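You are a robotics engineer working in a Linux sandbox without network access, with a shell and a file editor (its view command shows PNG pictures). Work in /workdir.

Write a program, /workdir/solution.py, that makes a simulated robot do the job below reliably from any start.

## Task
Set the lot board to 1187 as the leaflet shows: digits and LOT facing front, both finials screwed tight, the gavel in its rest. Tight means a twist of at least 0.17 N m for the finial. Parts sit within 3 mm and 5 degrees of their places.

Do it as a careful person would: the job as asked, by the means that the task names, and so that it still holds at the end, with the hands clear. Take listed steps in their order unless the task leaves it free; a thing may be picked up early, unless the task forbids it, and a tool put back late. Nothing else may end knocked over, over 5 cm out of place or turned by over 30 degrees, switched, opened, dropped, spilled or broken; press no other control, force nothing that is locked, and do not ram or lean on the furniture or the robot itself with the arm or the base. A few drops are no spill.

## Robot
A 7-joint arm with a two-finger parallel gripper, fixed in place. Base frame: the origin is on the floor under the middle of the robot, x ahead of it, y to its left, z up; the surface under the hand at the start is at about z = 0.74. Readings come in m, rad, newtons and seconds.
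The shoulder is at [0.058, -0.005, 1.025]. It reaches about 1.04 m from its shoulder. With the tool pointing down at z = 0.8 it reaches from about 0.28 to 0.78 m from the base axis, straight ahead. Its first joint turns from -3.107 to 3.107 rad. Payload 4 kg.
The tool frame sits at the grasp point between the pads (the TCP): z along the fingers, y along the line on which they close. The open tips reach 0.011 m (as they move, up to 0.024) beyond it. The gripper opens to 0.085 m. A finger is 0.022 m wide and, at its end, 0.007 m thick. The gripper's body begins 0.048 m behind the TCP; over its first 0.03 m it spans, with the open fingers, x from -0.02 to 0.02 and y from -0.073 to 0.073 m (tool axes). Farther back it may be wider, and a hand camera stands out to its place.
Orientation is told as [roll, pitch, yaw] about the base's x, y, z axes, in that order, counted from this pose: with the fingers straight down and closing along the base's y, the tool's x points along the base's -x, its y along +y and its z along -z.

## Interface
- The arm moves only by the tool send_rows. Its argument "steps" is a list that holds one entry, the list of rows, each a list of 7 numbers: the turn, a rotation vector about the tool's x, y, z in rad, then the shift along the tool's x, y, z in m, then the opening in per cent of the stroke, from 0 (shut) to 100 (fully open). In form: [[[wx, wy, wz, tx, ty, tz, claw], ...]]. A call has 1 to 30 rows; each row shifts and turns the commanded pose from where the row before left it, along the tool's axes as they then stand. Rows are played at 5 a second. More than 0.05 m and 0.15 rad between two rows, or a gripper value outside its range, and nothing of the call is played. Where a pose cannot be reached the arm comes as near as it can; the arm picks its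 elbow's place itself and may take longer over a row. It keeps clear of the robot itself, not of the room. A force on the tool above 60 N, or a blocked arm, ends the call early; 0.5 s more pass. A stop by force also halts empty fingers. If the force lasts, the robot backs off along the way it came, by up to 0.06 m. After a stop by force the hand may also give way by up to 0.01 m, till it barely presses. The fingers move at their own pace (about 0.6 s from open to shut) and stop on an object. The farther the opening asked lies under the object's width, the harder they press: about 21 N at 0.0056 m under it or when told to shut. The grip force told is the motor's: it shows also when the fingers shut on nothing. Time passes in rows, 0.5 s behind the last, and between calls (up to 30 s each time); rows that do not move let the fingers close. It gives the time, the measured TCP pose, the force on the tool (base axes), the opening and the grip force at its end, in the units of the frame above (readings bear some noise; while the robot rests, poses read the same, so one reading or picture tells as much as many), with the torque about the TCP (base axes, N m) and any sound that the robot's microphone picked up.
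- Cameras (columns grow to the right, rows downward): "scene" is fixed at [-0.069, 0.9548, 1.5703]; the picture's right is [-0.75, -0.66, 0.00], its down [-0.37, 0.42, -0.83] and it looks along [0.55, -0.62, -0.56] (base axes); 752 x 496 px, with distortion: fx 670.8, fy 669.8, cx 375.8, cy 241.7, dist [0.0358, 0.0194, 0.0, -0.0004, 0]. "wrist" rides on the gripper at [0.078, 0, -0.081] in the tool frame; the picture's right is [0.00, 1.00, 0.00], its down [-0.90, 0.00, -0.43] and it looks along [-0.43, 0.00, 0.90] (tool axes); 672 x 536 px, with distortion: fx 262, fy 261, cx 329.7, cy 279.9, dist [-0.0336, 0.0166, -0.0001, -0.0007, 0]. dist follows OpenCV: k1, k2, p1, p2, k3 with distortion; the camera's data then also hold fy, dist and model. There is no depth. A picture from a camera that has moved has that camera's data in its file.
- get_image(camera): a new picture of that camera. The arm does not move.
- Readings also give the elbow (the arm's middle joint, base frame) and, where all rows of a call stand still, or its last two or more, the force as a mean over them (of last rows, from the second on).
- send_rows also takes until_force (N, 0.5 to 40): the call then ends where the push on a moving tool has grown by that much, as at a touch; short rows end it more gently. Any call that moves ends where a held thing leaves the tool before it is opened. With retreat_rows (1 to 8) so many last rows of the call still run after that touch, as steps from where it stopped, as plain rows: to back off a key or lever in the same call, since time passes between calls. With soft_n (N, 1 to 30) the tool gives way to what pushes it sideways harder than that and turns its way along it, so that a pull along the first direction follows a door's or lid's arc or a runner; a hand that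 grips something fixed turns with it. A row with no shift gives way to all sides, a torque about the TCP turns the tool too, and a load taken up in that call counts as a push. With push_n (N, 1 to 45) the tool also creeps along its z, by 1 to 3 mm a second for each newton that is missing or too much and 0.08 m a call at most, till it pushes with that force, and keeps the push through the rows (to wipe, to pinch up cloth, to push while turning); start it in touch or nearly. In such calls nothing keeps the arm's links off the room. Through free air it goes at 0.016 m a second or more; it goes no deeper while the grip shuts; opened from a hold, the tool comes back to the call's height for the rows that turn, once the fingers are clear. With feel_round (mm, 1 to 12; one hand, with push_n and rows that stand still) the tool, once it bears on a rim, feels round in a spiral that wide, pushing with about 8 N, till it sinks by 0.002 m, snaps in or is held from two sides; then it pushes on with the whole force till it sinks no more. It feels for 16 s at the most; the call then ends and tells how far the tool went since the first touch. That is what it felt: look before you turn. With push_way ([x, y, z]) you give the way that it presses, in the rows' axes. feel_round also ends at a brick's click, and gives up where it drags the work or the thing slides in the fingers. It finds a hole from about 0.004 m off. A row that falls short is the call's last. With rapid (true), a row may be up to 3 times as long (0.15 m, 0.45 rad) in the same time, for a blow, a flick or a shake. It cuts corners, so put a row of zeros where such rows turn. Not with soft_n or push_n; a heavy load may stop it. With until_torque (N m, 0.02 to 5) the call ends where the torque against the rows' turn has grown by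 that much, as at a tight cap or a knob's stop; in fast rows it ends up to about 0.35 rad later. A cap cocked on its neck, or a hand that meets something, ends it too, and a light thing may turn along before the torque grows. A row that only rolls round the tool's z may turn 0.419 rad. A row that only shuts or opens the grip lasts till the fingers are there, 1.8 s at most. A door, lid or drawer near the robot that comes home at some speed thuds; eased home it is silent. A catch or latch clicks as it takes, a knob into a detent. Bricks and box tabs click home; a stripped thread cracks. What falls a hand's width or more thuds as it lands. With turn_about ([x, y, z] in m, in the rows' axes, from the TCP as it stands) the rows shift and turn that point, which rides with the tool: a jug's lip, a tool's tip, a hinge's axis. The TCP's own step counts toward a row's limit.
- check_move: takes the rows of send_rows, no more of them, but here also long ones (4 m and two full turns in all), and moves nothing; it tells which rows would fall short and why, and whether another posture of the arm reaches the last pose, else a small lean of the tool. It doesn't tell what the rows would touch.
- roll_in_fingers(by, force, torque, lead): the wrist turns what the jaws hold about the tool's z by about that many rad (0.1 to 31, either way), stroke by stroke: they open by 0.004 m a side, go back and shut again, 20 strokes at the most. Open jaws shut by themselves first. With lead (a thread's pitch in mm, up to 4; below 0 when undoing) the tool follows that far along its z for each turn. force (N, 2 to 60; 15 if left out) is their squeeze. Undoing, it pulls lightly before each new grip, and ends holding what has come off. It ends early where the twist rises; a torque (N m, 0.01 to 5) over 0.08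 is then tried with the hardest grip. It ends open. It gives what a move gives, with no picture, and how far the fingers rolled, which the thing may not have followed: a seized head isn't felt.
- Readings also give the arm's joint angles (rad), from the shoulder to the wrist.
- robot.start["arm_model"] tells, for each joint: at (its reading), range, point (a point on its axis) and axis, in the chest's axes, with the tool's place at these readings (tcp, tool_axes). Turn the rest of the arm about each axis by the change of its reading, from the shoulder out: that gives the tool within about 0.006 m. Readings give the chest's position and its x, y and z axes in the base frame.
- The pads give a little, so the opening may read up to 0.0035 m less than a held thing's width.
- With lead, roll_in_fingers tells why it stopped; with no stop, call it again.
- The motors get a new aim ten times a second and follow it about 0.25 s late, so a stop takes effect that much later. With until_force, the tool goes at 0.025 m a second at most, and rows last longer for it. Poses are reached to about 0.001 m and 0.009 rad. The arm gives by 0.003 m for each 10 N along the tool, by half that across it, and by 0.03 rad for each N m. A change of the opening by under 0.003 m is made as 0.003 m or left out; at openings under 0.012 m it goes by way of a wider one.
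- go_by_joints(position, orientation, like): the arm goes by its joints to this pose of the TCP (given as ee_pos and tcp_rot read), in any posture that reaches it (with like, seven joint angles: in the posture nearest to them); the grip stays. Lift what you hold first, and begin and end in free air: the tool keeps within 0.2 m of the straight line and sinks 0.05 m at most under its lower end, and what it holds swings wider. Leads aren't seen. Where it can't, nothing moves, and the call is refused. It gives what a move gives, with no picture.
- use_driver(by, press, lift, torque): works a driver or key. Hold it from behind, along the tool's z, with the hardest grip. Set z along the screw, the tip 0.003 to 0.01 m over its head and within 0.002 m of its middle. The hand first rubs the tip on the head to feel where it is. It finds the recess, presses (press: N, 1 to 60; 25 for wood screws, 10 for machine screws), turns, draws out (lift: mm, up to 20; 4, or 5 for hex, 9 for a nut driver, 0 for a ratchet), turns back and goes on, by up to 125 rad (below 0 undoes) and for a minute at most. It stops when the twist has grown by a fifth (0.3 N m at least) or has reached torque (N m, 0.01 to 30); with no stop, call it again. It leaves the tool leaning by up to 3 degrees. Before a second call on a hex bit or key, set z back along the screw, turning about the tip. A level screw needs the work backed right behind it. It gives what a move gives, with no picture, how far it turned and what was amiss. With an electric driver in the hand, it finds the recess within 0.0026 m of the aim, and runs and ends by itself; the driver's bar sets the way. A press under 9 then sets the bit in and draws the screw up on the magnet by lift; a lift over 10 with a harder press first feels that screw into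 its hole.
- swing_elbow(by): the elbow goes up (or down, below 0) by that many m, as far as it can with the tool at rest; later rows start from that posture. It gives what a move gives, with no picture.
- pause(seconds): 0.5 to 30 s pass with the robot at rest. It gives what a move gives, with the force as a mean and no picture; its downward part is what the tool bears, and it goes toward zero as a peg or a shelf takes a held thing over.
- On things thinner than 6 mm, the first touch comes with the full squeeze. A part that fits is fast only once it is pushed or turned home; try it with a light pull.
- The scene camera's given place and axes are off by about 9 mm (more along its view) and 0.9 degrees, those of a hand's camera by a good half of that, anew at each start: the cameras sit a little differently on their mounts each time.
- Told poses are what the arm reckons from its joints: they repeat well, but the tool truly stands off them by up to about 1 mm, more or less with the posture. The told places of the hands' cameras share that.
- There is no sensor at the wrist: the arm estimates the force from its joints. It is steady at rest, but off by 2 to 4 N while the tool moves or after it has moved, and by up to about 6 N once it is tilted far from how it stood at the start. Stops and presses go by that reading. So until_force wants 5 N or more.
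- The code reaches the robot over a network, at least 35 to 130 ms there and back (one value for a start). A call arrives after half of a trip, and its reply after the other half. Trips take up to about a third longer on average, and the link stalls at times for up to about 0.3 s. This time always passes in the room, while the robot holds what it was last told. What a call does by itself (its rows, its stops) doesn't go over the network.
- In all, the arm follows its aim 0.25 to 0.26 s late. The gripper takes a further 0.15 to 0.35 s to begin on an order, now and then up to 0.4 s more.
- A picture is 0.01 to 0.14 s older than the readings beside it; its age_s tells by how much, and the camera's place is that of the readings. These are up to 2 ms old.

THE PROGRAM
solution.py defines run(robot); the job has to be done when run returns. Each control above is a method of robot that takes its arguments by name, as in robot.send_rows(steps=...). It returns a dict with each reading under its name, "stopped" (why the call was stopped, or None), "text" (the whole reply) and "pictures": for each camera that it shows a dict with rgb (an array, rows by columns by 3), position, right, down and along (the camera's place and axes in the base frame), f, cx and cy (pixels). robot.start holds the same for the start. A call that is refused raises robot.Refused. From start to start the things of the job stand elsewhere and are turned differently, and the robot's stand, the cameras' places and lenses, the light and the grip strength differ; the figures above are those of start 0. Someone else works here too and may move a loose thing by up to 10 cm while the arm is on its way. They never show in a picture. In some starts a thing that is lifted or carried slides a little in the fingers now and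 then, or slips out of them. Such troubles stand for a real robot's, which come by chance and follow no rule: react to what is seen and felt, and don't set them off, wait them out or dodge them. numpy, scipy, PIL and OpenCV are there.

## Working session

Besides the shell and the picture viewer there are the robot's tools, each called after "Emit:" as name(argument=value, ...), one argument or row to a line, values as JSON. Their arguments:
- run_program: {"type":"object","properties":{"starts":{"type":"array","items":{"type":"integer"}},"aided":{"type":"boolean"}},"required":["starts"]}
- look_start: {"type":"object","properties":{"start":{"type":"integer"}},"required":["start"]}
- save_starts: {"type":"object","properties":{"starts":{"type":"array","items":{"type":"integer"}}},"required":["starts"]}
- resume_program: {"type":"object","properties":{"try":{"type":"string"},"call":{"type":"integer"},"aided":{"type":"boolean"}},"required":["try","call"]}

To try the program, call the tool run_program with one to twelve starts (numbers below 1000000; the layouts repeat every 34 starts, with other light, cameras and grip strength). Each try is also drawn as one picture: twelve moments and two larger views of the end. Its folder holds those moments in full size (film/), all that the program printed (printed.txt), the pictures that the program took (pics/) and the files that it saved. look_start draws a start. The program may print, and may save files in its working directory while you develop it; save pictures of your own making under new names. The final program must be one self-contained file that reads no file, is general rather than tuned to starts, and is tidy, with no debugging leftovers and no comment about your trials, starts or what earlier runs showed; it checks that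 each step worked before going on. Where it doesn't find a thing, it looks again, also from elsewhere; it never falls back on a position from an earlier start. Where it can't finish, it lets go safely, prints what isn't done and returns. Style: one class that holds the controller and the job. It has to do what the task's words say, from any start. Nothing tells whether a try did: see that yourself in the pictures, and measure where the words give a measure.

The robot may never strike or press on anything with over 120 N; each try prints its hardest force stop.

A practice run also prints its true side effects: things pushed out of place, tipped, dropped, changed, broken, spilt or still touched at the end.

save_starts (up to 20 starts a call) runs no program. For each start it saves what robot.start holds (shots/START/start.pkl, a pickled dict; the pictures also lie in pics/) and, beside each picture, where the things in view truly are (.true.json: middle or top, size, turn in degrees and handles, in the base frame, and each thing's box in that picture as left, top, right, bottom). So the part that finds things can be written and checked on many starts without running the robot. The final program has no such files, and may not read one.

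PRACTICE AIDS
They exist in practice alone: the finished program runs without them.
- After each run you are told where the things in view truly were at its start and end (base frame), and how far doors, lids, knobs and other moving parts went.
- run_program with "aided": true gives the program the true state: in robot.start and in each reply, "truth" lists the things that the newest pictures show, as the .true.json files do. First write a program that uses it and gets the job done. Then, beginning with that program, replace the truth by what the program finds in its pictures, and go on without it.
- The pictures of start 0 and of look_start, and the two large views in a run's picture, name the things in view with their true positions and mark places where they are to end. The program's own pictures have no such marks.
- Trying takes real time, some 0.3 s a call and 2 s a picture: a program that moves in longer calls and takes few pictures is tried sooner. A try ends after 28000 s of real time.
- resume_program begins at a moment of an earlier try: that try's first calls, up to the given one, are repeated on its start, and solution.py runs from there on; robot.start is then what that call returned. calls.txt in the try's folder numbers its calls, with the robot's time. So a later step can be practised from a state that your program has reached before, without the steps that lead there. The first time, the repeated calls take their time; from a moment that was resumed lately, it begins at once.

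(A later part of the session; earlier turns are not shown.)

Emit:
run_program(
  starts=[3,6,14,20,24,27,32,33],
  aided=true,
)

```text
start 3: the program ran to its end; ended at 156 s after 125 calls; force stops 0; side effects: none; picture: runs/007_start3/film.png
truly, at the start (base frame, m): number one tile middle [0.405, 0.388, 0.783], turned -85.0 degrees; number one tile middle [0.643, 0.327, 0.783], turned -57.0 degrees; number eight tile middle [0.575, 0.43, 0.783], turned -57.0 degrees; number seven tile middle [0.4, 0.45, 0.783], turned -85.0 degrees; header rail middle [0.714, -0.146, 0.755], turned -87.0 degrees; gavel middle [0.488, -0.183, 0.753], turned -79.0 degrees; finial middle [0.631, 0.017, 0.756], turned -69.0 degrees; finial middle [0.658, -0.181, 0.756], turned -104.0 degrees; number four tile middle [0.41, 0.326, 0.783], turned -85.0 degrees; tile holder middle [0.405, 0.388, 0.751], turned -85.0 degrees; lot board middle [0.53, 0.1, 0.808], turned -90.0 degrees; number three tile middle [0.609, 0.378, 0.783], turned -57.0 degrees; tile holder middle [0.609, 0.378, 0.751], turned -57.0 degrees
truly, at the end (base frame, m): number one tile middle [0.556, 0.172, 0.799], turned -96.0 degrees; number one tile middle [0.551, 0.119, 0.799], turned -96.0 degrees; number eight tile middle [0.546, 0.068, 0.799], turned -96.0 degrees; number seven tile middle [0.54, 0.016, 0.799], turned -96.0 degrees; header rail middle [0.549, 0.094, 0.85], turned -96.0 degrees; gavel middle [0.495, 0.093, 0.78], turned -93.0 degrees; finial middle [0.658, -0.181, 0.756], turned -104.0 degrees; number four tile middle [0.41, 0.326, 0.783], turned -85.0 degrees; tile holder middle [0.405, 0.388, 0.751], turned -85.0 degrees
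9, 0.902] 0.0232
go insert [ 0.57  -0.022  0.895] -1.57 err [0.4 0.6 0.7] [ 0.  0. -0.] F [-0.2, 0.3, 0.0] M [0.1, -0.02, 0.15] w 0.0232  
   HELD fe finial [ 2. -0.  9.] -72.0 0 [0.57, -0.019, 0.887] 0.0232
grip 0.04 0.0404 0.1 [0.5705, -0.0214, 0.8959] [-0.3, -0.1, 0.8] heard: thud
go  [ 0.57  -0.022  0.96 ] -1.57 err [-0.1  0.4  1.8] [ 0.    -0.001  0.   ] F [-1.0, -1.2, -0.6] M [0.2, -0.11, 0.06] w 0.0404  
   HELD ff finial [-35.  67. 212.] 132.0 108 [0.638, -0.057, 0.75] 0.0404
go  [ 0.4839 -0.1329  0.96  ] -1.38 err [-0.1  0.6  1. ] [ 0.006 -0.002 -0.002] F [-0.2, -0.5, -1.2] M [0.2, 0.03, 0.08] w 0.0304  
go  [ 0.503  -0.1292  0.8273] -1.38 err [0.4 0.4 2.4] [-0.002  0.002  0.002] F [-1.5, -0.1, -0.8] M [0.04, -0.15, 0.06] w 0.0304  
go  [ 0.4839 -0.1329  0.7706] -1.38 err [-0.4  0.1  1.9] [-0.003  0.003  0.002] F [-0.7, -0.4, 1.6] M [0.11, -0.15, 0.17] w 0.0304  
grip 0 0.0128 30.5 [0.4839, -0.1325, 0.7724] [-2.7, -1.5, 3.5] 
go  [ 0.4839 -0.1329  0.9   ] -1.38 err [-0.3  0.7  1.4] [-0.003  0.003  0.002] F [-1.5, 0.0, -0.7] M [0.06, -0.25, 0.17] w 0.0128  
   HELD gc gavel [-50.   0.  21.] -79.0 2 [0.487, -0.183, 0.882] 0.0128
go  [0.4575 0.1445 0.9   ] -1.57 err [-0.   0.3  1.9] [ 0.     0.002 -0.   ] F [-1.1, -0.9, -1.2] M [0.1, -0.16, 0.04] w 0.0128  
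go  [0.5075 0.1445 0.8296] -1.57 err [-2.4  0.3 21.4] [-0.005 -0.07  -0.01 ] F [-26.1, -4.7, 42.7] M [-0.52, -2.57, -0.34] w 0.0128  
   HELD gd gavel [-51.  -0.  21.] -91.0 5 [0.499, 0.094, 0.831] 0.0128
go  [0.5075 0.1445 0.7916] -1.58 err [-6.4  1.6 59.1] [-0.004 -0.024 -0.006] F [-16.7, 0.0, 6.3] M [-0.11, -0.67, -0.02] w 0.0128 stopped in row 5: the force on the tool  
   HELD ge gavel [-50.  -0.  21.] -91.0 6 [0.495, 0.096, 0.831] 0.0128
grip 0.028 0.0256 0.1 [0.4917, 0.1466, 0.8506] [-14.3, -1.8, 4.0] 
go  [0.5375 0.1448 0.9455] -1.58 err [ 0.4 -0.3 -0.5] [-0.002 -0.021 -0.004] F [-1.6, -0.6, -0.6] M [0.08, -0.27, 0.08] w 0.028  
   HELD gf gavel [-51.  -2. 171.] -93.0 9 [0.495, 0.093, 0.78] 0.028
go  [0.5375 0.1448 1.1   ] -1.58 err [-2.5  0.9 -0.6] [-0.    -0.023 -0.003] F [-1.2, -0.6, -1.2] M [0.18, -0.1, 0.06] w 0.028  
go  [0.35 0.3  1.15] -0.52 err [-3.9  2.  -4.6] [-0.004 -0.022  0.   ] F [-0.5, -0.1, -1.0] M [0.16, -0.13, 0.05] w 0.0172  
go  [0.35 0.3  1.15] -2.09 err [-2.7  1.5 -4.2] [-0.003 -0.02  -0.004] F [-0.7, -1.2, 0.7] M [0.22, -0.14, 0.09] w 0.0172  
go  [0.35 0.3  1.15] -3.66 err [-2.8  1.3 -4. ] [-0.005 -0.019  0.002] F [-0.9, -0.5, -1.8] M [0.06, -0.13, 0.0] w 0.0172

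start 6: the program ran to its end; ended at 146 s after 125 calls; force stops 1, the hardest at 60 N; side effects: none; picture: runs/007_start6/film.png
truly, at the start (base frame, m): number one tile middle [0.424, 0.41, 0.783], turned -122.0 degrees; number one tile middle [0.558, 0.32, 0.783], turned -96.0 degrees; number eight tile middle [0.571, 0.443, 0.783], turned -96.0 degrees; number seven tile middle [0.457, 0.463, 0.783], turned -122.0 degrees; header rail middle [0.579, -0.256, 0.755], turned 93.0 degrees; gavel middle [0.375, -0.138, 0.753], turned -109.0 degrees; finial middle [0.682, -0.138, 0.752], turned 157.0 degrees; finial middle [0.651, -0.217, 0.756], turned -76.0 degrees; number four tile middle [0.391, 0.358, 0.783], turned -122.0 degrees; lot board middle [0.53, 0.1, 0.808], turned -90.0 degrees; number three tile middle [0.565, 0.381, 0.783], turned -96.0 degrees; tile holder middle [0.565, 0.381, 0.751], turned -96.0 degrees; leaflet middle [0.739, 0.139, 0.873], turned -86.0 degrees; tile holder middle [0.424, 0.41, 0.751], turned -122.0 degrees
truly, at the end (base frame, m): number one tile middle [0.57, 0.178, 0.799], turned -90.0 degrees; number one tile middle [0.569, 0.126, 0.799], turned -90.0 degrees; number eight tile middle [0.57, 0.074, 0.799], turned -90.0 degrees; number seven tile middle [0.57, 0.022, 0.799], turned -90.0 degrees; header rail middle [0.626, -0.314, 0.755], turned 96.0 degrees; gavel middle [0.501, 0.095, 0.781], turned -90.0 degrees; finial middle [0.682, -0.138, 0.752], turned 157.0 degrees; finial middle [0.655, -0.217, 0.756], turned -76.0 degrees; number four tile middle [0.391, 0.358, 0.783], turned -122.0 degrees; tile holder middle [0.424, 0.41, 0.751], turned -122.0 degrees; number three tile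 middle [0.564, 0.381, 0.783], turned -96.0 degrees
0.682, -0.138, 0.752] 0.04
go  [ 0.3965 -0.0925  0.96  ] -1.9 err [-0.9 -0.1 -0.2] [-0.001 -0.002 -0.004] F [-0.3, 0.7, -0.5] M [-0.02, 0.03, 0.04] w 0.03  stops so far: 1, the hardest at 60 N
go  [ 0.4149 -0.0988  0.8273] -1.9 err [-0.5  0.1 -0.6] [0.002 0.    0.   ] F [0.1, 1.4, -0.3] M [-0.24, 0.17, 0.02] w 0.03  stops so far: 1, the hardest at 60 N
go  [ 0.3965 -0.0925  0.7706] -1.9 err [-0.4  0.3 -0.6] [ 0.    -0.002  0.   ] F [0.2, 0.8, -0.2] M [-0.14, 0.06, 0.07] w 0.03  stops so far: 1, the hardest at 60 N
grip 0 0.0124 27.3 [0.3961, -0.0922, 0.7703] [0.0, 1.2, -0.1] stops so far: 1, the hardest at 60 N
go  [ 0.3965 -0.0925  0.9   ] -1.9 err [0.  0.1 0.3] [ 0.    -0.002  0.   ] F [0.5, 0.2, -1.1] M [-0.07, 0.36, -0.04] w 0.0124  stops so far: 1, the hardest at 60 N
   HELD gc gavel [-50.   0.  17.] -110.0 2 [0.375, -0.138, 0.884] 0.0124
go  [0.4575 0.1445 0.9   ] -1.57 err [-0.3  1.  -0.4] [-0. -0. -0.] F [0.6, 1.4, -2.2] M [-0.26, 0.12, -0.21] w 0.0124  stops so far: 1, the hardest at 60 N
go  [0.5075 0.1445 0.8296] -1.57 err [ 0.6 -0.2 -0.2] [ 0.002 -0.    -0.001] F [0.3, 0.9, -0.9] M [-0.25, 0.2, -0.02] w 0.0124  stops so far: 1, the hardest at 60 N
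   HELD gd gavel [-49.  -0.  18.] -91.0 2 [0.502, 0.095, 0.812] 0.0124
go  [0.5075 0.1445 0.7916] -1.57 err [ 0.2  0.4 18.4] [ 0.002 -0.012 -0.002] F [-1.2, 1.7, 1.4] M [-0.28, -0.01, 0.1] w 0.0124 stopped in row 14: the force on the tool stops so far: 1, the hardest at 60 N
   HELD ge gavel [-50.  -0.  18.] -91.0 2 [0.502, 0.095, 0.793] 0.0124
grip 0.028 0.0264 0.1 [0.5022, 0.145, 0.8095] [-9.5, 0.3, 3.6] stops so far: 1, the hardest at 60 N
go  [0.5399 0.1445 0.9046] -1.57 err [ 0.1 -0.3 -0.7] [ 0.002 -0.002 -0.001] F [0.4, -0.1, -0.2] M [0.01, 0.18, -0.18] w 0.028  stops so far: 1, the hardest at 60 N
   HELD gf gavel [-49.   3. 129.] -90.0 0 [0.501, 0.095, 0.781] 0.028
go  [0.5399 0.1445 1.1   ] -1.57 err [ 0.1  0.3 -0.5] [-0.002  0.    -0.004] F [0.5, 0.9, -1.5] M [-0.08, 0.2, -0.04] w 0.028  stops so far: 1, the hardest at 60 N
go  [0.35 0.3  1.15] -0.83 err [-0.1  0.4  0. ] [-0.001  0.001  0.004] F [1.2, 0.7, -1.3] M [-0.02, 0.41, -0.04] w 0.0168  stops so far: 1, the hardest at 60 N
go  [0.35 0.3  1.15] -2.4 err [-0.8  0.5 -1.2] [ 0.002  0.002 -0.   ] F [0.2, 0.6, 0.2] M [0.12, 0.15, -0.06] w 0.0168  stops so far: 1, the hardest at 60 N
go  [0.35 0.3  1.15] -3.97 err [-0.4  0.3 -1.1] [ 0.004  0.001 -0.001] F [0.4, 0.7, -0.2] M [0.0, 0.09, -0.06] w 0.0168  stops so far: 1, the hardest at 60 N

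start 14: the program ran to its end; ended at 134 s after 125 calls; force stops 0; side effects: none; picture: runs/007_start14/film.png
truly, at the start (base frame, m): number one tile middle [0.361, 0.382, 0.783], turned -124.0 degrees; number one tile middle [0.515, 0.311, 0.783], turned -79.0 degrees; number eight tile middle [0.491, 0.433, 0.783], turned -79.0 degrees; number seven tile middle [0.396, 0.434, 0.783], turned -124.0 degrees; header rail middle [0.59, -0.206, 0.755], turned -91.0 degrees; gavel middle [0.412, -0.222, 0.753], turned -59.0 degrees; finial middle [0.657, -0.104, 0.756], turned -101.0 degrees; finial middle [0.768, -0.118, 0.756], turned -100.0 degrees; number four tile middle [0.327, 0.331, 0.783], turned -124.0 degrees; tile holder middle [0.361, 0.382, 0.751], turned -124.0 degrees; number three tile middle [0.503, 0.372, 0.783], turned -79.0 degrees; tile holder middle [0.503, 0.372, 0.751], turned -79.0 degrees
truly, at the end (base frame, m): number one tile middle [0.57, 0.178, 0.799], turned -90.0 degrees; number one tile middle [0.57, 0.126, 0.799], turned -90.0 degrees; number eight tile middle [0.57, 0.074, 0.799], turned -90.0 degrees; number seven tile middle [0.57, 0.022, 0.799], turned -90.0 degrees; header rail middle [0.571, 0.1, 0.85], turned -90.0 degrees; gavel middle [0.501, 0.094, 0.781], turned -90.0 degrees; finial middle [0.57, -0.022, 0.887], turned -102.0 degrees; finial middle [0.768, -0.118, 0.756], turned -100.0 degrees; number four tile middle [0.327, 0.33, 0.783], turned -124.0 degrees; number three tile middle [0.503, 0.372, 0.783], turned -79.0 degrees; tile holder middle [0.362, 0.382, 0.751], turned -124.0 degrees; tile holder middle [0.503, 0.372, 0.751], turned -79.0 degrees
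.022  0.895] -1.57 err [ 0.1 -1.5  3.9] [-0.003 -0.002 -0.   ] F [-1.0, 0.0, 1.3] M [-0.16, -0.12, -0.05] w 0.0231 stopped in row 15: the force on the tool 
   HELD fe finial [ 1. -0. 12.] -102.0 0 [0.57, -0.022, 0.887] 0.0231
grip 0.04 0.0405 0.2 [0.5701, -0.0235, 0.8989] [-1.1, 0.6, 1.3] 
go  [ 0.57  -0.022  0.96 ] -1.57 err [-0.6 -0.7  0.4] [-0.003 -0.004 -0.   ] F [0.8, 0.6, 0.1] M [-0.23, 0.12, 0.03] w 0.0405  
   HELD ff finial [ 1.  0. 73.] -102.0 0 [0.57, -0.022, 0.887] 0.0405
go  [ 0.391  -0.1763  0.96  ] -1.03 err [-1.3 -1.2 -0.3] [ 0.003 -0.004 -0.003] F [0.2, 0.5, 1.3] M [-0.06, -0.06, 0.05] w 0.0297  
go  [ 0.4076 -0.1663  0.8273] -1.03 err [-0.7 -1.2 -0.3] [-0.006  0.001 -0.   ] F [-0.7, 1.0, 0.2] M [-0.16, -0.26, 0.08] w 0.0297  
go  [ 0.391  -0.1763  0.7706] -1.03 err [-1.2 -1.6 -0.2] [-0.004 -0.003 -0.   ] F [1.5, 0.4, 1.6] M [-0.01, 0.04, 0.08] w 0.0297  
grip 0 0.0121 40.8 [0.3909, -0.1777, 0.7705] [0.1, -0.2, 1.7] 
go  [ 0.391  -0.1763  0.9   ] -1.03 err [-1.  -0.8  0. ] [-0.006 -0.004 -0.   ] F [1.5, 0.4, -0.6] M [-0.15, 0.11, -0.05] w 0.0112  
   HELD gc gavel [-46.  -0.  17.] -59.0 6 [0.409, -0.22, 0.884] 0.0112
go  [0.4575 0.1445 0.9   ] -1.57 err [-0.5 -0.6 -1.5] [-0.005  0.003 -0.   ] F [-0.3, -0.8, 0.7] M [0.08, -0.17, 0.1] w 0.0112  
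go  [0.5075 0.1445 0.8296] -1.57 err [-5.4 -0.7  9.4] [-0.    -0.053 -0.   ] F [-22.9, -2.9, 22.3] M [-0.01, -2.25, 0.03] w 0.0112  
   HELD gd gavel [-47.  -1.  17.] -90.0 9 [0.497, 0.097, 0.823] 0.0112
go  [0.5075 0.1445 0.7916] -1.57 err [-4.1  0.1 47.3] [ 0.002 -0.027  0.002] F [-4.0, -0.4, 4.2] M [-0.02, -0.36, 0.02] w 0.0112 stopped in row 4: the force on the tool  
   HELD ge gavel [-47.  -0.  16.] -90.0 10 [0.499, 0.098, 0.823] 0.0112
grip 0.028 0.0268 0.0 [0.497, 0.1445, 0.838] [-10.5, -0.8, 2.6] 
go  [0.5345 0.1438 0.9333] -1.57 err [-0.  -0.1 -0.9] [-0.002 -0.021  0.002] F [0.2, -0.3, 0.7] M [-0.08, -0.03, -0.02] w 0.0279  
   HELD gf gavel [-49.   6. 155.] -90.0 0 [0.501, 0.094, 0.781] 0.0279
go  [0.5345 0.1438 1.1   ] -1.57 err [-2.2  0.2 -0.8] [ 0.003 -0.012 -0.   ] F [0.2, -0.2, -0.1] M [-0.02, -0.09, -0.01] w 0.0279  
go  [0.35 0.3  1.15] -1.49 err [-2.3  0.1 -4.3] [-0.003 -0.017 -0.004] F [-0.7, -1.4, -0.5] M [0.15, -0.18, 0.06] w 0.0172  
go  [0.35 0.3  1.15] -3.06 err [-2.1 -0.5 -3.8] [-0.004 -0.012 -0.002] F [-1.0, -0.8, 1.6] M [0.1, -0.24, 0.18] w 0.0172  
go  [0.35 0.3  1.15] -4.63 err [-1.8 -0.1 -4. ] [-0.003 -0.016 -0.004] F [-0.2, 0.4, 1.1] M [-0.06, -0.1, -0.02] w 0.0172

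start 20: the program ran to its end; ended at 133 s after 108 calls; force stops 0; side effects: none; picture: runs/007_start20/film.png
truly, at the start (base frame, m): number one tile middle [0.421, 0.417, 0.783], turned -124.0 degrees; number one tile middle [0.581, 0.405, 0.783], turned -89.0 degrees; number eight tile middle [0.579, 0.529, 0.783], turned -89.0 degrees; number seven tile middle [0.456, 0.468, 0.783], turned -124.0 degrees; header rail middle [0.596, -0.157, 0.755], turned -88.0 degrees; gavel middle [0.526, -0.163, 0.753], turned -92.0 degrees; finial middle [0.691, -0.084, 0.756], turned -99.0 degrees; finial middle [0.655, -0.131, 0.756], turned -61.0 degrees; lot board middle [0.53, 0.15, 0.808], turned -90.0 degrees
truly, at the end (base frame, m): number one tile middle [0.57, 0.229, 0.799], turned -90.0 degrees; number one tile middle [0.57, 0.176, 0.799], turned -90.0 degrees; number eight tile middle [0.579, 0.529, 0.783], turned -89.0 degrees; number seven tile middle [0.571, 0.073, 0.799], turned -90.0 degrees; header rail middle [0.571, 0.151, 0.85], turned -90.0 degrees; gavel middle [0.499, 0.144, 0.781], turned -88.0 degrees; finial middle [0.57, 0.028, 0.887], turned -103.0 degrees; finial middle [0.655, -0.131, 0.756], turned -61.0 degrees; number four tile middle [0.387, 0.365, 0.783], turned -124.0 degrees; tile holder middle [0.421, 0.417, 0.751], turned -124.0 degrees
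, 0.9] 0.0237
go insert [0.57  0.028 0.895] -1.57 err [0.5 0.6 6.7] [0.004 0.003 0.004] F [-1.1, 0.6, 0.8] M [-0.09, -0.15, 0.07] w 0.0237 stopped in row 14: the force on the tool 
   HELD fe finial [-1.  1. 12.] -100.0 0 [0.571, 0.028, 0.89] 0.0237
grip 0.04 0.0396 0.0 [0.5705, 0.0286, 0.9018] [-0.8, 0.5, 1.4] 
go  [0.57  0.028 0.96 ] -1.57 err [-0.  -0.3  0.8] [0.004 0.001 0.004] F [-0.8, -0.3, -0.3] M [0.04, -0.15, -0.04] w 0.0396  
   HELD ff finial [ 0.  0. 74.] -103.0 0 [0.57, 0.028, 0.887] 0.0396
go  [ 0.5333 -0.1132  0.96  ] -1.61 err [ 0.3  0.5 -0.1] [ 0.007 -0.001  0.008] F [-0.5, 0.4, -0.1] M [-0.03, -0.09, 0.0] w 0.0297  
go  [ 0.5527 -0.1139  0.8273] -1.61 err [1.  1.2 0.3] [ 0.003 -0.     0.005] F [0.6, 1.6, 0.3] M [-0.06, -0.08, 0.03] w 0.0297  
go  [ 0.5333 -0.1132  0.7706] -1.61 err [0.6 0.8 0.1] [ 0.005 -0.     0.004] F [-0.7, 0.4, -0.5] M [0.04, -0.12, 0.23] w 0.0297  
grip 0 0.0129 35.5 [0.5339, -0.1124, 0.7708] [-0.9, 0.8, -0.4] 
go  [ 0.5333 -0.1132  0.9   ] -1.61 err [0.8 0.3 0. ] [ 0.005 -0.002  0.004] F [1.0, 0.6, -2.0] M [0.05, 0.03, -0.11] w 0.0129  
   HELD gc gavel [-50.   0.  18.] -92.0 2 [0.527, -0.163, 0.883] 0.0129
go  [0.4575 0.1945 0.9   ] -1.57 err [ 0.7 -0.5  0.8] [ 0.002 -0.002  0.003] F [0.9, 1.3, -1.3] M [-0.03, -0.09, -0.02] w 0.012  
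go  [0.5075 0.1945 0.8296] -1.57 err [-5.6  0.8 10.1] [ 0.005 -0.047  0.002] F [-19.8, -1.7, 20.9] M [-0.26, -1.83, -0.08] w 0.012  
   HELD gd gavel [-48.   0.  18.] -90.0 8 [0.497, 0.147, 0.822] 0.012
go  [0.5075 0.1945 0.7916] -1.57 err [-4.   2.1 47.9] [ 0.   -0.03 -0.  ] F [-4.3, 0.2, 4.5] M [0.03, -0.39, -0.05] w 0.012 stopped in row 4: the force on the tool  
   HELD ge gavel [-49.  -0.  18.] -90.0 9 [0.499, 0.148, 0.822] 0.012
grip 0.028 0.026 0.0 [0.4973, 0.1966, 0.8389] [-10.9, -0.7, 1.3] 
go  [0.5343 0.1953 0.9339] -1.57 err [0.6 0.5 0.1] [ 0.    -0.02  -0.002] F [0.5, 1.3, -1.0] M [-0.11, -0.13, 0.0] w 0.0276  
   HELD gf gavel [-53.   5. 157.] -88.0 0 [0.499, 0.144, 0.781] 0.0276
go  [0.5343 0.1953 1.1   ] -1.57 err [-2.6  0.4 -0.3] [ 0.    -0.019 -0.003] F [0.2, 0.2, -0.2] M [0.07, -0.09, 0.06] w 0.0276  
go  [0.35 0.3  1.15] -0.98 err [-2.5 -0.1 -3.9] [-0.002 -0.018  0.002] F [-0.6, -0.1, 0.6] M [0.14, -0.13, -0.12] w 0.0163  
go  [0.35 0.3  1.15] -2.55 err [-2.4  0.5 -3.2] [ 0.002 -0.012 -0.   ] F [-0.1, 0.4, -0.5] M [0.01, -0.24, -0.03] w 0.0163  
go  [0.35 0.3  1.15] -4.12 err [-3.5  0.7 -3.5] [-0.004 -0.019  0.001] F [-1.0, -0.1, 0.8] M [0.0, -0.14, 0.03] w 0.0163

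start 24: the program ran to its end; ended at 140 s after 125 calls; force stops 1, the hardest at 60 N; side effects: none; picture: runs/007_start24/film.png
truly, at the start (base frame, m): number one tile middle [0.488, 0.328, 0.783], turned -74.0 degrees; number one tile middle [0.584, 0.253, 0.783], turned -91.0 degrees; number eight tile middle [0.586, 0.377, 0.783], turned -91.0 degrees; number seven tile middle [0.471, 0.388, 0.783], turned -74.0 degrees; header rail middle [0.579, -0.291, 0.755], turned -91.0 degrees; gavel middle [0.414, -0.267, 0.753], turned -94.0 degrees; finial middle [0.515, -0.189, 0.756], turned -115.0 degrees; finial middle [0.687, -0.21, 0.756], turned -65.0 degrees; lot board middle [0.53, 0.05, 0.808], turned -90.0 degrees; number four tile middle [0.506, 0.268, 0.783], turned -74.0 degrees; number three tile middle [0.585, 0.315, 0.783], turned -91.0 degrees; leaflet middle [0.778, 0.163, 0.873], turned -75.0 degrees; tile holder middle [0.488, 0.328, 0.751], turned -74.0 degrees; tile holder middle [0.585, 0.315, 0.751], turned -91.0 degrees
truly, at the end (base frame, m): number one tile middle [0.57, 0.128, 0.799], turned -90.0 degrees; number one tile middle [0.57, 0.076, 0.799], turned -90.0 degrees; number eight tile middle [0.57, 0.025, 0.799], turned -90.0 degrees; number seven tile middle [0.571, -0.028, 0.799], turned -90.0 degrees; header rail middle [0.571, 0.051, 0.85], turned -90.0 degrees; gavel middle [0.485, 0.044, 0.78], turned -94.0 degrees; finial middle [0.57, -0.072, 0.887], turned -115.0 degrees; number four tile middle [0.505, 0.268, 0.783], turned -74.0 degrees; tile holder middle [0.488, 0.328, 0.751], turned -74.0 degrees; number three tile middle [0.585, 0.315, 0.783], turned -91.0 degrees
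57  -0.072  0.96 ] -1.57 err [0.4 1.8 1. ] [ 0.003  0.002 -0.   ] F [0.0, -0.8, 0.3] M [0.15, -0.01, -0.03] w 0.0405  
   HELD ff finial [-2. -0. 74.] -115.0 0 [0.57, -0.072, 0.887] 0.0405
go  [ 0.423  -0.2175  0.96  ] -1.64 err [-0.1  2.3  0.2] [ 0.001  0.002 -0.   ] F [0.7, -0.6, 1.1] M [0.11, 0.12, -0.03] w 0.0295  
go  [ 0.4424 -0.2189  0.8273] -1.64 err [-0.2  2.  -0.3] [ 0.002 -0.    -0.001] F [-0.4, 0.6, -0.1] M [-0.07, -0.06, 0.06] w 0.0295  
go  [ 0.423  -0.2175  0.7706] -1.64 err [0.4 2.6 0.1] [ 0.002 -0.    -0.001] F [0.6, 1.0, 1.2] M [-0.07, -0.13, 0.1] w 0.0295  
grip 0 0.0135 44.1 [0.4232, -0.2152, 0.7705] [0.6, 1.1, 1.0] 
go  [ 0.423  -0.2175  0.9   ] -1.64 err [0.8 2.  0.7] [-0.     0.    -0.001] F [0.2, -0.1, -0.9] M [0.02, -0.1, -0.07] w 0.0135  
   HELD gc gavel [-53.   1.  18.] -94.0 2 [0.415, -0.268, 0.883] 0.0135
go  [0.4575 0.0945 0.9   ] -1.57 err [0.6 2.5 0.5] [ 0.     0.003 -0.003] F [-0.3, -0.5, 0.0] M [0.07, -0.26, -0.07] w 0.0125  
go  [0.5075 0.0945 0.8296] -1.57 err [-7.8  2.1 13.4] [ 0.002  0.005 -0.003] F [-1.7, 0.2, 4.4] M [0.05, -0.41, 0.0] w 0.0125 stopped in row 3: the force on the tool  stops so far: 1, the hardest at 60 N
   HELD gd gavel [-50.   0.  18.] -91.0 4 [0.494, 0.047, 0.826] 0.0125
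go  [0.5075 0.0945 0.7916] -1.57 err [-7.3  2.2 50.4] [ 0.001 -0.012  0.002] F [-2.5, -0.2, 3.7] M [0.07, -0.48, -0.01] w 0.0125 stopped in row 4: the force on the tool  stops so far: 1, the hardest at 60 N
   HELD ge gavel [-50.  -0.  18.] -91.0 4 [0.494, 0.047, 0.825] 0.0125
grip 0.028 0.0267 0.1 [0.4938, 0.0964, 0.8419] [-13.2, -0.3, 5.8] stops so far: 1, the hardest at 60 N
go  [0.5323 0.0966 0.9366] -1.57 err [ 0.  -0.3 -0.3] [ 0.002 -0.002 -0.001] F [-0.9, -0.5, 0.4] M [0.17, -0.18, -0.06] w 0.0275  stops so far: 1, the hardest at 60 N
   HELD gf gavel [-53.   7. 163.] -94.0 10 [0.485, 0.044, 0.78] 0.0275
go  [0.5323 0.0966 1.1   ] -1.57 err [ 0.1 -0.6  0.2] [-0.001  0.002 -0.002] F [0.9, -0.8, 0.4] M [0.04, 0.1, 0.07] w 0.0275  stops so far: 1, the hardest at 60 N
go  [0.35 0.3  1.15] -0.76 err [ 0.  -0.4 -0.4] [0.003 0.    0.002] F [0.5, -0.9, 1.5] M [0.1, -0.09, 0.0] w 0.0168  stops so far: 1, the hardest at 60 N
go  [0.35 0.3  1.15] -2.33 err [ 0.4 -0.5 -0.1] [0.001 0.001 0.002] F [0.5, 0.4, 0.3] M [-0.04, 0.11, 0.03] w 0.0168  stops so far: 1, the hardest at 60 N
go  [0.35 0.3  1.15] -3.9 err [ 0.6 -0.6 -0.1] [ 0.003  0.002 -0.005] F [-1.2, -0.6, 0.3] M [0.09, -0.19, 0.03] w 0.0168  stops so far: 1, the hardest at 60 N

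start 27: the program ran to its end; ended at 121 s after 92 calls; force stops 0; side effects: none; picture: runs/007_start27/film.png
truly, at the start (base frame, m): number one tile middle [0.409, 0.269, 0.783], turned -101.0 degrees; number one tile middle [0.696, 0.265, 0.783], turned -81.0 degrees; number eight tile middle [0.675, 0.387, 0.783], turned -81.0 degrees; number seven tile middle [0.421, 0.33, 0.783], turned -101.0 degrees; header rail middle [0.635, -0.269, 0.755], turned -85.0 degrees; gavel middle [0.441, -0.264, 0.753], turned -124.0 degrees; finial middle [0.76, -0.123, 0.756], turned -58.0 degrees; finial middle [0.764, -0.183, 0.756], turned -59.0 degrees; lot board middle [0.58, 0.05, 0.808], turned -90.0 degrees; number four tile middle [0.398, 0.208, 0.783], turned -101.0 degrees
truly, at the end (base frame, m): number one tile middle [0.62, 0.129, 0.799], turned -90.0 degrees; number one tile middle [0.62, 0.076, 0.799], turned -90.0 degrees; number eight tile middle [0.675, 0.387, 0.783], turned -81.0 degrees; number seven tile middle [0.621, -0.027, 0.799], turned -90.0 degrees; header rail middle [0.621, 0.051, 0.85], turned -90.0 degrees; gavel middle [0.549, 0.042, 0.781], turned -88.0 degrees; finial middle [0.76, -0.123, 0.756], turned -58.0 degrees; finial middle [0.764, -0.183, 0.756], turned -59.0 degrees; number four tile middle [0.398, 0.208, 0.783], turned -101.0 degrees; tile holder middle [0.409, 0.269, 0.751], turned -101.0 degrees
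header rail [-30.  -0.  24.] -90.0 0 [0.62, 0.05, 0.896] 0.026
go insert [0.62  0.08  0.871] -1.57 err [-0.4 -1.3 25. ] [-0.005  0.    -0.   ] F [-0.8, 0.3, 0.0] M [-0.06, -0.04, 0.07] w 0.026 stopped in row 11: the force on the tool 
   HELD re header rail [-29.   0.  25.] -90.0 4 [0.62, 0.05, 0.871] 0.026
grip 0.045 0.0451 0.1 [0.6194, 0.0797, 0.8979] [0.1, 0.1, 0.6] 
go  [0.62 0.08 0.96] -1.57 err [-0.3 -0.4  0.7] [-0.005 -0.002 -0.   ] F [1.4, 0.8, 2.1] M [-0.07, 0.3, -0.04] w 0.0451  
go  [ 0.4735 -0.2256  0.96  ] -2.16 err [1.2 0.  3.1] [-0.005 -0.     0.002] F [-0.8, 0.1, 2.0] M [-0.12, -0.19, 0.1] w 0.0293  
go  [ 0.4896 -0.2365  0.8273] -2.16 err [-0.  -0.6  3.6] [-0.006 -0.001  0.003] F [-0.8, 0.7, 0.5] M [-0.22, -0.13, 0.12] w 0.0293  
go  [ 0.4735 -0.2256  0.7706] -2.16 err [-0.  -1.1  3.2] [-0.005  0.001  0.003] F [-0.4, 0.3, 1.4] M [-0.29, -0.03, 0.24] w 0.0293  
grip 0 0.0121 29.5 [0.4736, -0.2267, 0.7742] [-1.7, 0.5, 3.6] 
go  [ 0.4735 -0.2256  0.9   ] -2.16 err [ 0.1 -0.6  3.9] [-0.006 -0.001  0.003] F [0.2, 1.2, 1.3] M [-0.34, 0.13, 0.12] w 0.0121  
   HELD gc gavel [-49.   1.  22.] -125.0 2 [0.441, -0.263, 0.883] 0.0121
go  [0.5075 0.0945 0.9   ] -1.57 err [-0.4  0.3  0.9] [-0.002  0.002  0.004] F [-0.6, 0.2, 2.8] M [-0.26, -0.26, 0.01] w 0.0121  
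go  [0.5575 0.0945 0.8296] -1.57 err [-4.4 -0.4 10.9] [ 0.002 -0.046  0.004] F [-18.4, -2.0, 21.2] M [-0.16, -1.52, 0.12] w 0.0121  
   HELD gd gavel [-48.   1.  22.] -91.0 4 [0.548, 0.046, 0.819] 0.0121
go  [0.5575 0.0945 0.7916] -1.57 err [-4.  -0.1 49.1] [-0.002 -0.02  -0.002] F [-4.6, 0.7, 5.9] M [-0.13, -0.21, 0.09] w 0.0121 stopped in row 4: the force on the tool  
   HELD ge gavel [-48.   1.  22.] -91.0 4 [0.549, 0.046, 0.819] 0.0121
grip 0.028 0.026 0.1 [0.5474, 0.0943, 0.8397] [-15.2, -1.0, 5.3] 
go  [0.5855 0.0941 0.9353] -1.57 err [ 0.3 -0.4 -1.1] [-0.005 -0.008 -0.002] F [-1.1, -0.2, -0.9] M [-0.04, -0.09, 0.06] w 0.0279  
   HELD gf gavel [-51.   6. 158.] -88.0 1 [0.549, 0.042, 0.781] 0.0279
go  [0.5855 0.0941 1.1   ] -1.57 err [-1.2  0.7 -1. ] [ 0.    -0.005 -0.002] F [0.4, 1.9, 0.3] M [-0.28, -0.08, -0.01] w 0.0275  
go  [0.35 0.3  1.15] -1.44 err [-1.   1.  -3.9] [ 0.001 -0.009 -0.001] F [-1.4, 1.0, 2.6] M [-0.31, -0.27, -0.02] w 0.0167  
go  [0.35 0.3  1.15] -3.01 err [-0.9  0.9 -3.6] [-0.004 -0.009 -0.001] F [0.1, 0.2, 2.3] M [-0.2, 0.09, 0.0] w 0.0167  
go  [0.35 0.3  1.15] -4.58 err [-0.6  0.7 -3.1] [-0.006 -0.011 -0.001] F [-0.9, 0.9, 2.0] M [-0.09, -0.09, 0.12] w 0.0167

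start 32: the program ran to its end; ended at 134 s after 108 calls; force stops 1, the hardest at 60 N; side effects: none; picture: runs/007_start32/film.png
truly, at the start (base frame, m): number one tile middle [0.477, 0.466, 0.783], turned -64.0 degrees; number one tile middle [0.598, 0.402, 0.783], turned -87.0 degrees; number eight tile middle [0.591, 0.526, 0.783], turned -87.0 degrees; number seven tile middle [0.449, 0.521, 0.783], turned -64.0 degrees; header rail middle [0.582, -0.137, 0.755], turned -90.0 degrees; gavel middle [0.417, -0.126, 0.753], turned -113.0 degrees; finial middle [0.671, -0.013, 0.752], turned -149.0 degrees; finial middle [0.649, -0.131, 0.756], turned -60.0 degrees; lot board middle [0.53, 0.2, 0.808], turned -90.0 degrees
truly, at the end (base frame, m): number one tile middle [0.57, 0.279, 0.799], turned -90.0 degrees; number one tile middle [0.57, 0.227, 0.799], turned -90.0 degrees; number eight tile middle [0.591, 0.526, 0.783], turned -87.0 degrees; number seven tile middle [0.57, 0.122, 0.799], turned -90.0 degrees; header rail middle [0.571, 0.2, 0.85], turned -90.0 degrees; gavel middle [0.487, 0.194, 0.779], turned -94.0 degrees; number four tile middle [0.504, 0.41, 0.783], turned -64.0 degrees; lot board middle [0.53, 0.2, 0.808], turned -90.0 degrees
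] 
go  [0.57  0.078 0.96 ] -1.57 err [ 0.2  0.1 -0.9] [ 0.001  0.001 -0.003] F [-0.6, 2.3, 0.4] M [-0.33, -0.18, 0.2] w 0.04  
   HELD ff finial [-0. -0. 72.] -61.0 0 [0.57, 0.078, 0.887] 0.04
go  [ 0.4416 -0.0821  0.96  ] -1.97 err [-0.7  0.   0.4] [ 0.001 -0.006 -0.006] F [-0.6, 2.2, 2.1] M [-0.29, -0.03, 0.07] w 0.03  
go  [ 0.4595 -0.0897  0.8273] -1.97 err [-0.2 -0.1  0.6] [-0.005  0.002  0.   ] F [0.6, -0.9, 0.8] M [0.29, -0.14, -0.03] w 0.03  
go  [ 0.4416 -0.0821  0.7706] -1.97 err [-0.6 -0.5  0.4] [-0.005  0.002  0.   ] F [0.1, 1.6, 0.0] M [0.0, 0.01, 0.16] w 0.03  
grip 0 0.0123 39.5 [0.441, -0.0826, 0.7712] [-0.2, 2.0, 0.5] 
go  [ 0.4416 -0.0821  0.9   ] -1.97 err [-0.1  0.   1. ] [-0.005  0.002  0.   ] F [-1.1, 1.4, 0.1] M [-0.07, -0.42, 0.06] w 0.0123  
   HELD gc gavel [-49.   0.  19.] -114.0 2 [0.417, -0.125, 0.883] 0.0123
go  [0.4575 0.2445 0.9   ] -1.57 err [ 0.1  0.2 -0.2] [-0.005  0.005 -0.001] F [1.0, 0.4, -1.2] M [0.03, 0.0, 0.06] w 0.0123  
go  [0.5075 0.2445 0.8296] -1.57 err [-8.5  0.8 12.7] [-0.002  0.    -0.   ] F [0.3, 0.0, 0.1] M [0.1, 0.01, 0.03] w 0.0123 stopped in row 3: the force on the tool  stops so far: 1, the hardest at 60 N
   HELD gd gavel [-49.   0.  19.] -91.0 2 [0.493, 0.196, 0.824] 0.0123
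go  [0.5075 0.2445 0.7916] -1.57 err [-8.4  0.9 50.3] [ 0.002 -0.002  0.   ] F [-2.2, 0.8, 0.1] M [0.02, -0.2, 0.06] w 0.0123 stopped in row 4: the force on the tool  stops so far: 1, the hardest at 60 N
   HELD ge gavel [-49.   0.  19.] -91.0 2 [0.493, 0.196, 0.824] 0.0123
grip 0.028 0.0263 0.1 [0.4935, 0.2456, 0.8421] [-13.0, 0.5, 3.4] stops so far: 1, the hardest at 60 N
go  [0.5315 0.2453 0.9365] -1.57 err [-0.1 -0.3 -0.4] [-0.     0.007  0.002] F [0.5, 2.2, -0.3] M [-0.22, -0.01, 0.14] w 0.0277  stops so far: 1, the hardest at 60 N
   HELD gf gavel [-51.  10. 163.] -94.0 9 [0.487, 0.194, 0.779] 0.0277
go  [0.5315 0.2453 1.1   ] -1.57 err [ 1.3  0.1 -1. ] [-0.004  0.007 -0.002] F [-0.5, 1.2, -0.9] M [-0.2, -0.17, 0.16] w 0.0277  stops so far: 1, the hardest at 60 N
go  [0.35 0.3  1.15] -0.65 err [ 1.2  0.2 -0.6] [-0.002  0.001  0.006] F [0.0, 1.8, -0.2] M [-0.2, 0.06, 0.09] w 0.0168  stops so far: 1, the hardest at 60 N
go  [0.35 0.3  1.15] -2.22 err [ 1.3  0.6 -0.8] [0.002 0.007 0.   ] F [-0.1, 2.0, -1.3] M [-0.2, -0.02, 0.09] w 0.0168  stops so far: 1, the hardest at 60 N
go  [0.35 0.3  1.15] -3.79 err [ 1.8 -0.3 -0.3] [0.001 0.006 0.002] F [1.9, 2.0, 0.5] M [-0.27, 0.23, 0.07] w 0.0168  stops so far: 1, the hardest at 60 N

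start 33: the program ran to its end; ended at 119 s after 108 calls; force stops 0; side effects: none; picture: runs/007_start33/film.png
truly, at the start (base frame, m): number one tile middle [0.437, 0.407, 0.783], turned -65.0 degrees; number one tile middle [0.659, 0.268, 0.783], turned -88.0 degrees; number eight tile middle [0.654, 0.392, 0.783], turned -88.0 degrees; number seven tile middle [0.411, 0.464, 0.783], turned -65.0 degrees; header rail middle [0.594, -0.2, 0.755], turned -93.0 degrees; gavel middle [0.491, -0.23, 0.753], turned -93.0 degrees; finial middle [0.642, -0.027, 0.756], turned -73.0 degrees; finial middle [0.653, -0.152, 0.752], turned 97.0 degrees; lot board middle [0.53, 0.1, 0.808], turned -90.0 degrees; number four tile middle [0.463, 0.351, 0.783], turned -65.0 degrees; leaflet middle [0.811, 0.118, 0.873], turned -86.0 degrees; number three tile middle [0.657, 0.33, 0.783], turned -88.0 degrees
truly, at the end (base frame, m): number one tile middle [0.568, 0.176, 0.799], turned -91.0 degrees; number one tile middle [0.568, 0.124, 0.799], turned -91.0 degrees; number eight tile middle [0.654, 0.392, 0.783], turned -88.0 degrees; number seven tile middle [0.566, 0.02, 0.799], turned -91.0 degrees; header rail middle [0.568, 0.098, 0.85], turned -91.0 degrees; gavel middle [0.499, 0.093, 0.781], turned -92.0 degrees; finial middle [0.653, -0.152, 0.752], turned 97.0 degrees; number four tile middle [0.464, 0.352, 0.783], turned -65.0 degrees; tile holder middle [0.438, 0.408, 0.751], turned -65.0 degrees
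err [ 0.4 -0.2 13.6] [-0.002 -0.002  0.   ] F [-1.9, -0.2, -0.8] M [-0.04, -0.3, 0.22] w 0.023 stopped in row 7: the force on the tool  
   HELD fe finial [-1. -0. 17.] -73.0 2 [0.57, -0.023, 0.892] 0.023
grip 0.04 0.0406 0.4 [0.5705, -0.0222, 0.9085] [-1.6, -0.3, -1.4] 
go  [ 0.57  -0.022  0.96 ] -1.58 err [-0.  -0.9 -0.3] [-0.    -0.002  0.   ] F [-1.1, 0.2, -1.0] M [-0.09, -0.28, 0.19] w 0.0406  heard: thud
   HELD ff finial [ 49.  74. 210.] -163.0 108 [0.644, 0.025, 0.75] 0.0406
go  [ 0.4991 -0.1804  0.96  ] -1.62 err [ 0.2 -1.2 -0.2] [ 0.003 -0.006  0.007] F [-0.6, -0.3, -0.7] M [0.05, -0.15, 0.12] w 0.0296  
go  [ 0.5185 -0.1814  0.8273] -1.62 err [ 1.4 -0.5 -0.1] [0.005 0.002 0.005] F [-2.3, 1.1, -1.3] M [0.02, -0.35, 0.12] w 0.0296  
go  [ 0.4991 -0.1804  0.7706] -1.62 err [ 1.1 -0.1 -1. ] [ 0.005 -0.     0.003] F [-0.6, 1.1, -0.7] M [-0.2, -0.1, 0.09] w 0.0296  
grip 0 0.0125 25.7 [0.5002, -0.1805, 0.77] [-0.6, 1.3, 0.3] 
go  [ 0.4991 -0.1804  0.9   ] -1.62 err [ 0.5 -0.3 -0.9] [ 0.001 -0.002  0.003] F [-0.5, 0.0, -3.1] M [0.02, 0.06, -0.16] w 0.0125  
   HELD gc gavel [-51.   0.  17.] -93.0 2 [0.492, -0.231, 0.883] 0.0125
go  [0.4575 0.1445 0.9   ] -1.57 err [-0.9 -0.4  0.4] [ 0.002 -0.004  0.005] F [-1.4, -1.2, -1.4] M [0.04, -0.22, -0.14] w 0.0125  
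go  [0.5075 0.1445 0.8296] -1.57 err [-6.5 -0.  10.6] [-0.    -0.053 -0.   ] F [-22.7, -1.1, 21.7] M [-0.24, -2.27, -0.09] w 0.0125  
   HELD gd gavel [-51.   1.  18.] -90.0 4 [0.497, 0.094, 0.823] 0.0125
go  [0.5075 0.1445 0.7916] -1.57 err [-4.9  0.8 49. ] [-0.002 -0.026 -0.001] F [-4.9, 0.6, 2.5] M [-0.13, -0.6, 0.1] w 0.0125 stopped in row 4: the force on the tool  
   HELD ge gavel [-50.   1.  17.] -90.0 5 [0.499, 0.095, 0.824] 0.0125
grip 0.028 0.0261 0.1 [0.4964, 0.1452, 0.8394] [-12.5, -0.1, 1.0] 
go  [0.5334 0.1445 0.935 ] -1.57 err [ 1.7  0.2 -1.1] [ 0.002 -0.015 -0.003] F [-0.1, 0.1, -1.9] M [-0.06, -0.14, -0.09] w 0.0281  
   HELD gf gavel [-52.   5. 157.] -92.0 0 [0.499, 0.093, 0.781] 0.0281
go  [0.5334 0.1445 1.1   ] -1.57 err [-0.6  0.6 -0.5] [ 0.002 -0.017 -0.005] F [-1.5, 0.3, -1.8] M [0.03, -0.31, 0.14] w 0.0281  
go  [0.35 0.3  1.15] -0.47 err [-0.9  0.2 -4.2] [ 0.001 -0.016 -0.006] F [-0.5, 0.4, -1.8] M [-0.14, -0.24, 0.17] w 0.0172  
go  [0.35 0.3  1.15] -2.04 err [-1.4  0.  -3.4] [ 0.    -0.01  -0.003] F [-1.1, 0.4, -1.0] M [0.01, -0.26, 0.07] w 0.0172  
go  [0.35 0.3  1.15] -3.61 err [-0.6  0.5 -4. ] [-0.002 -0.013 -0.002] F [-1.3, 0.1, -1.5] M [-0.02, -0.25, 0.13] w 0.0172
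```

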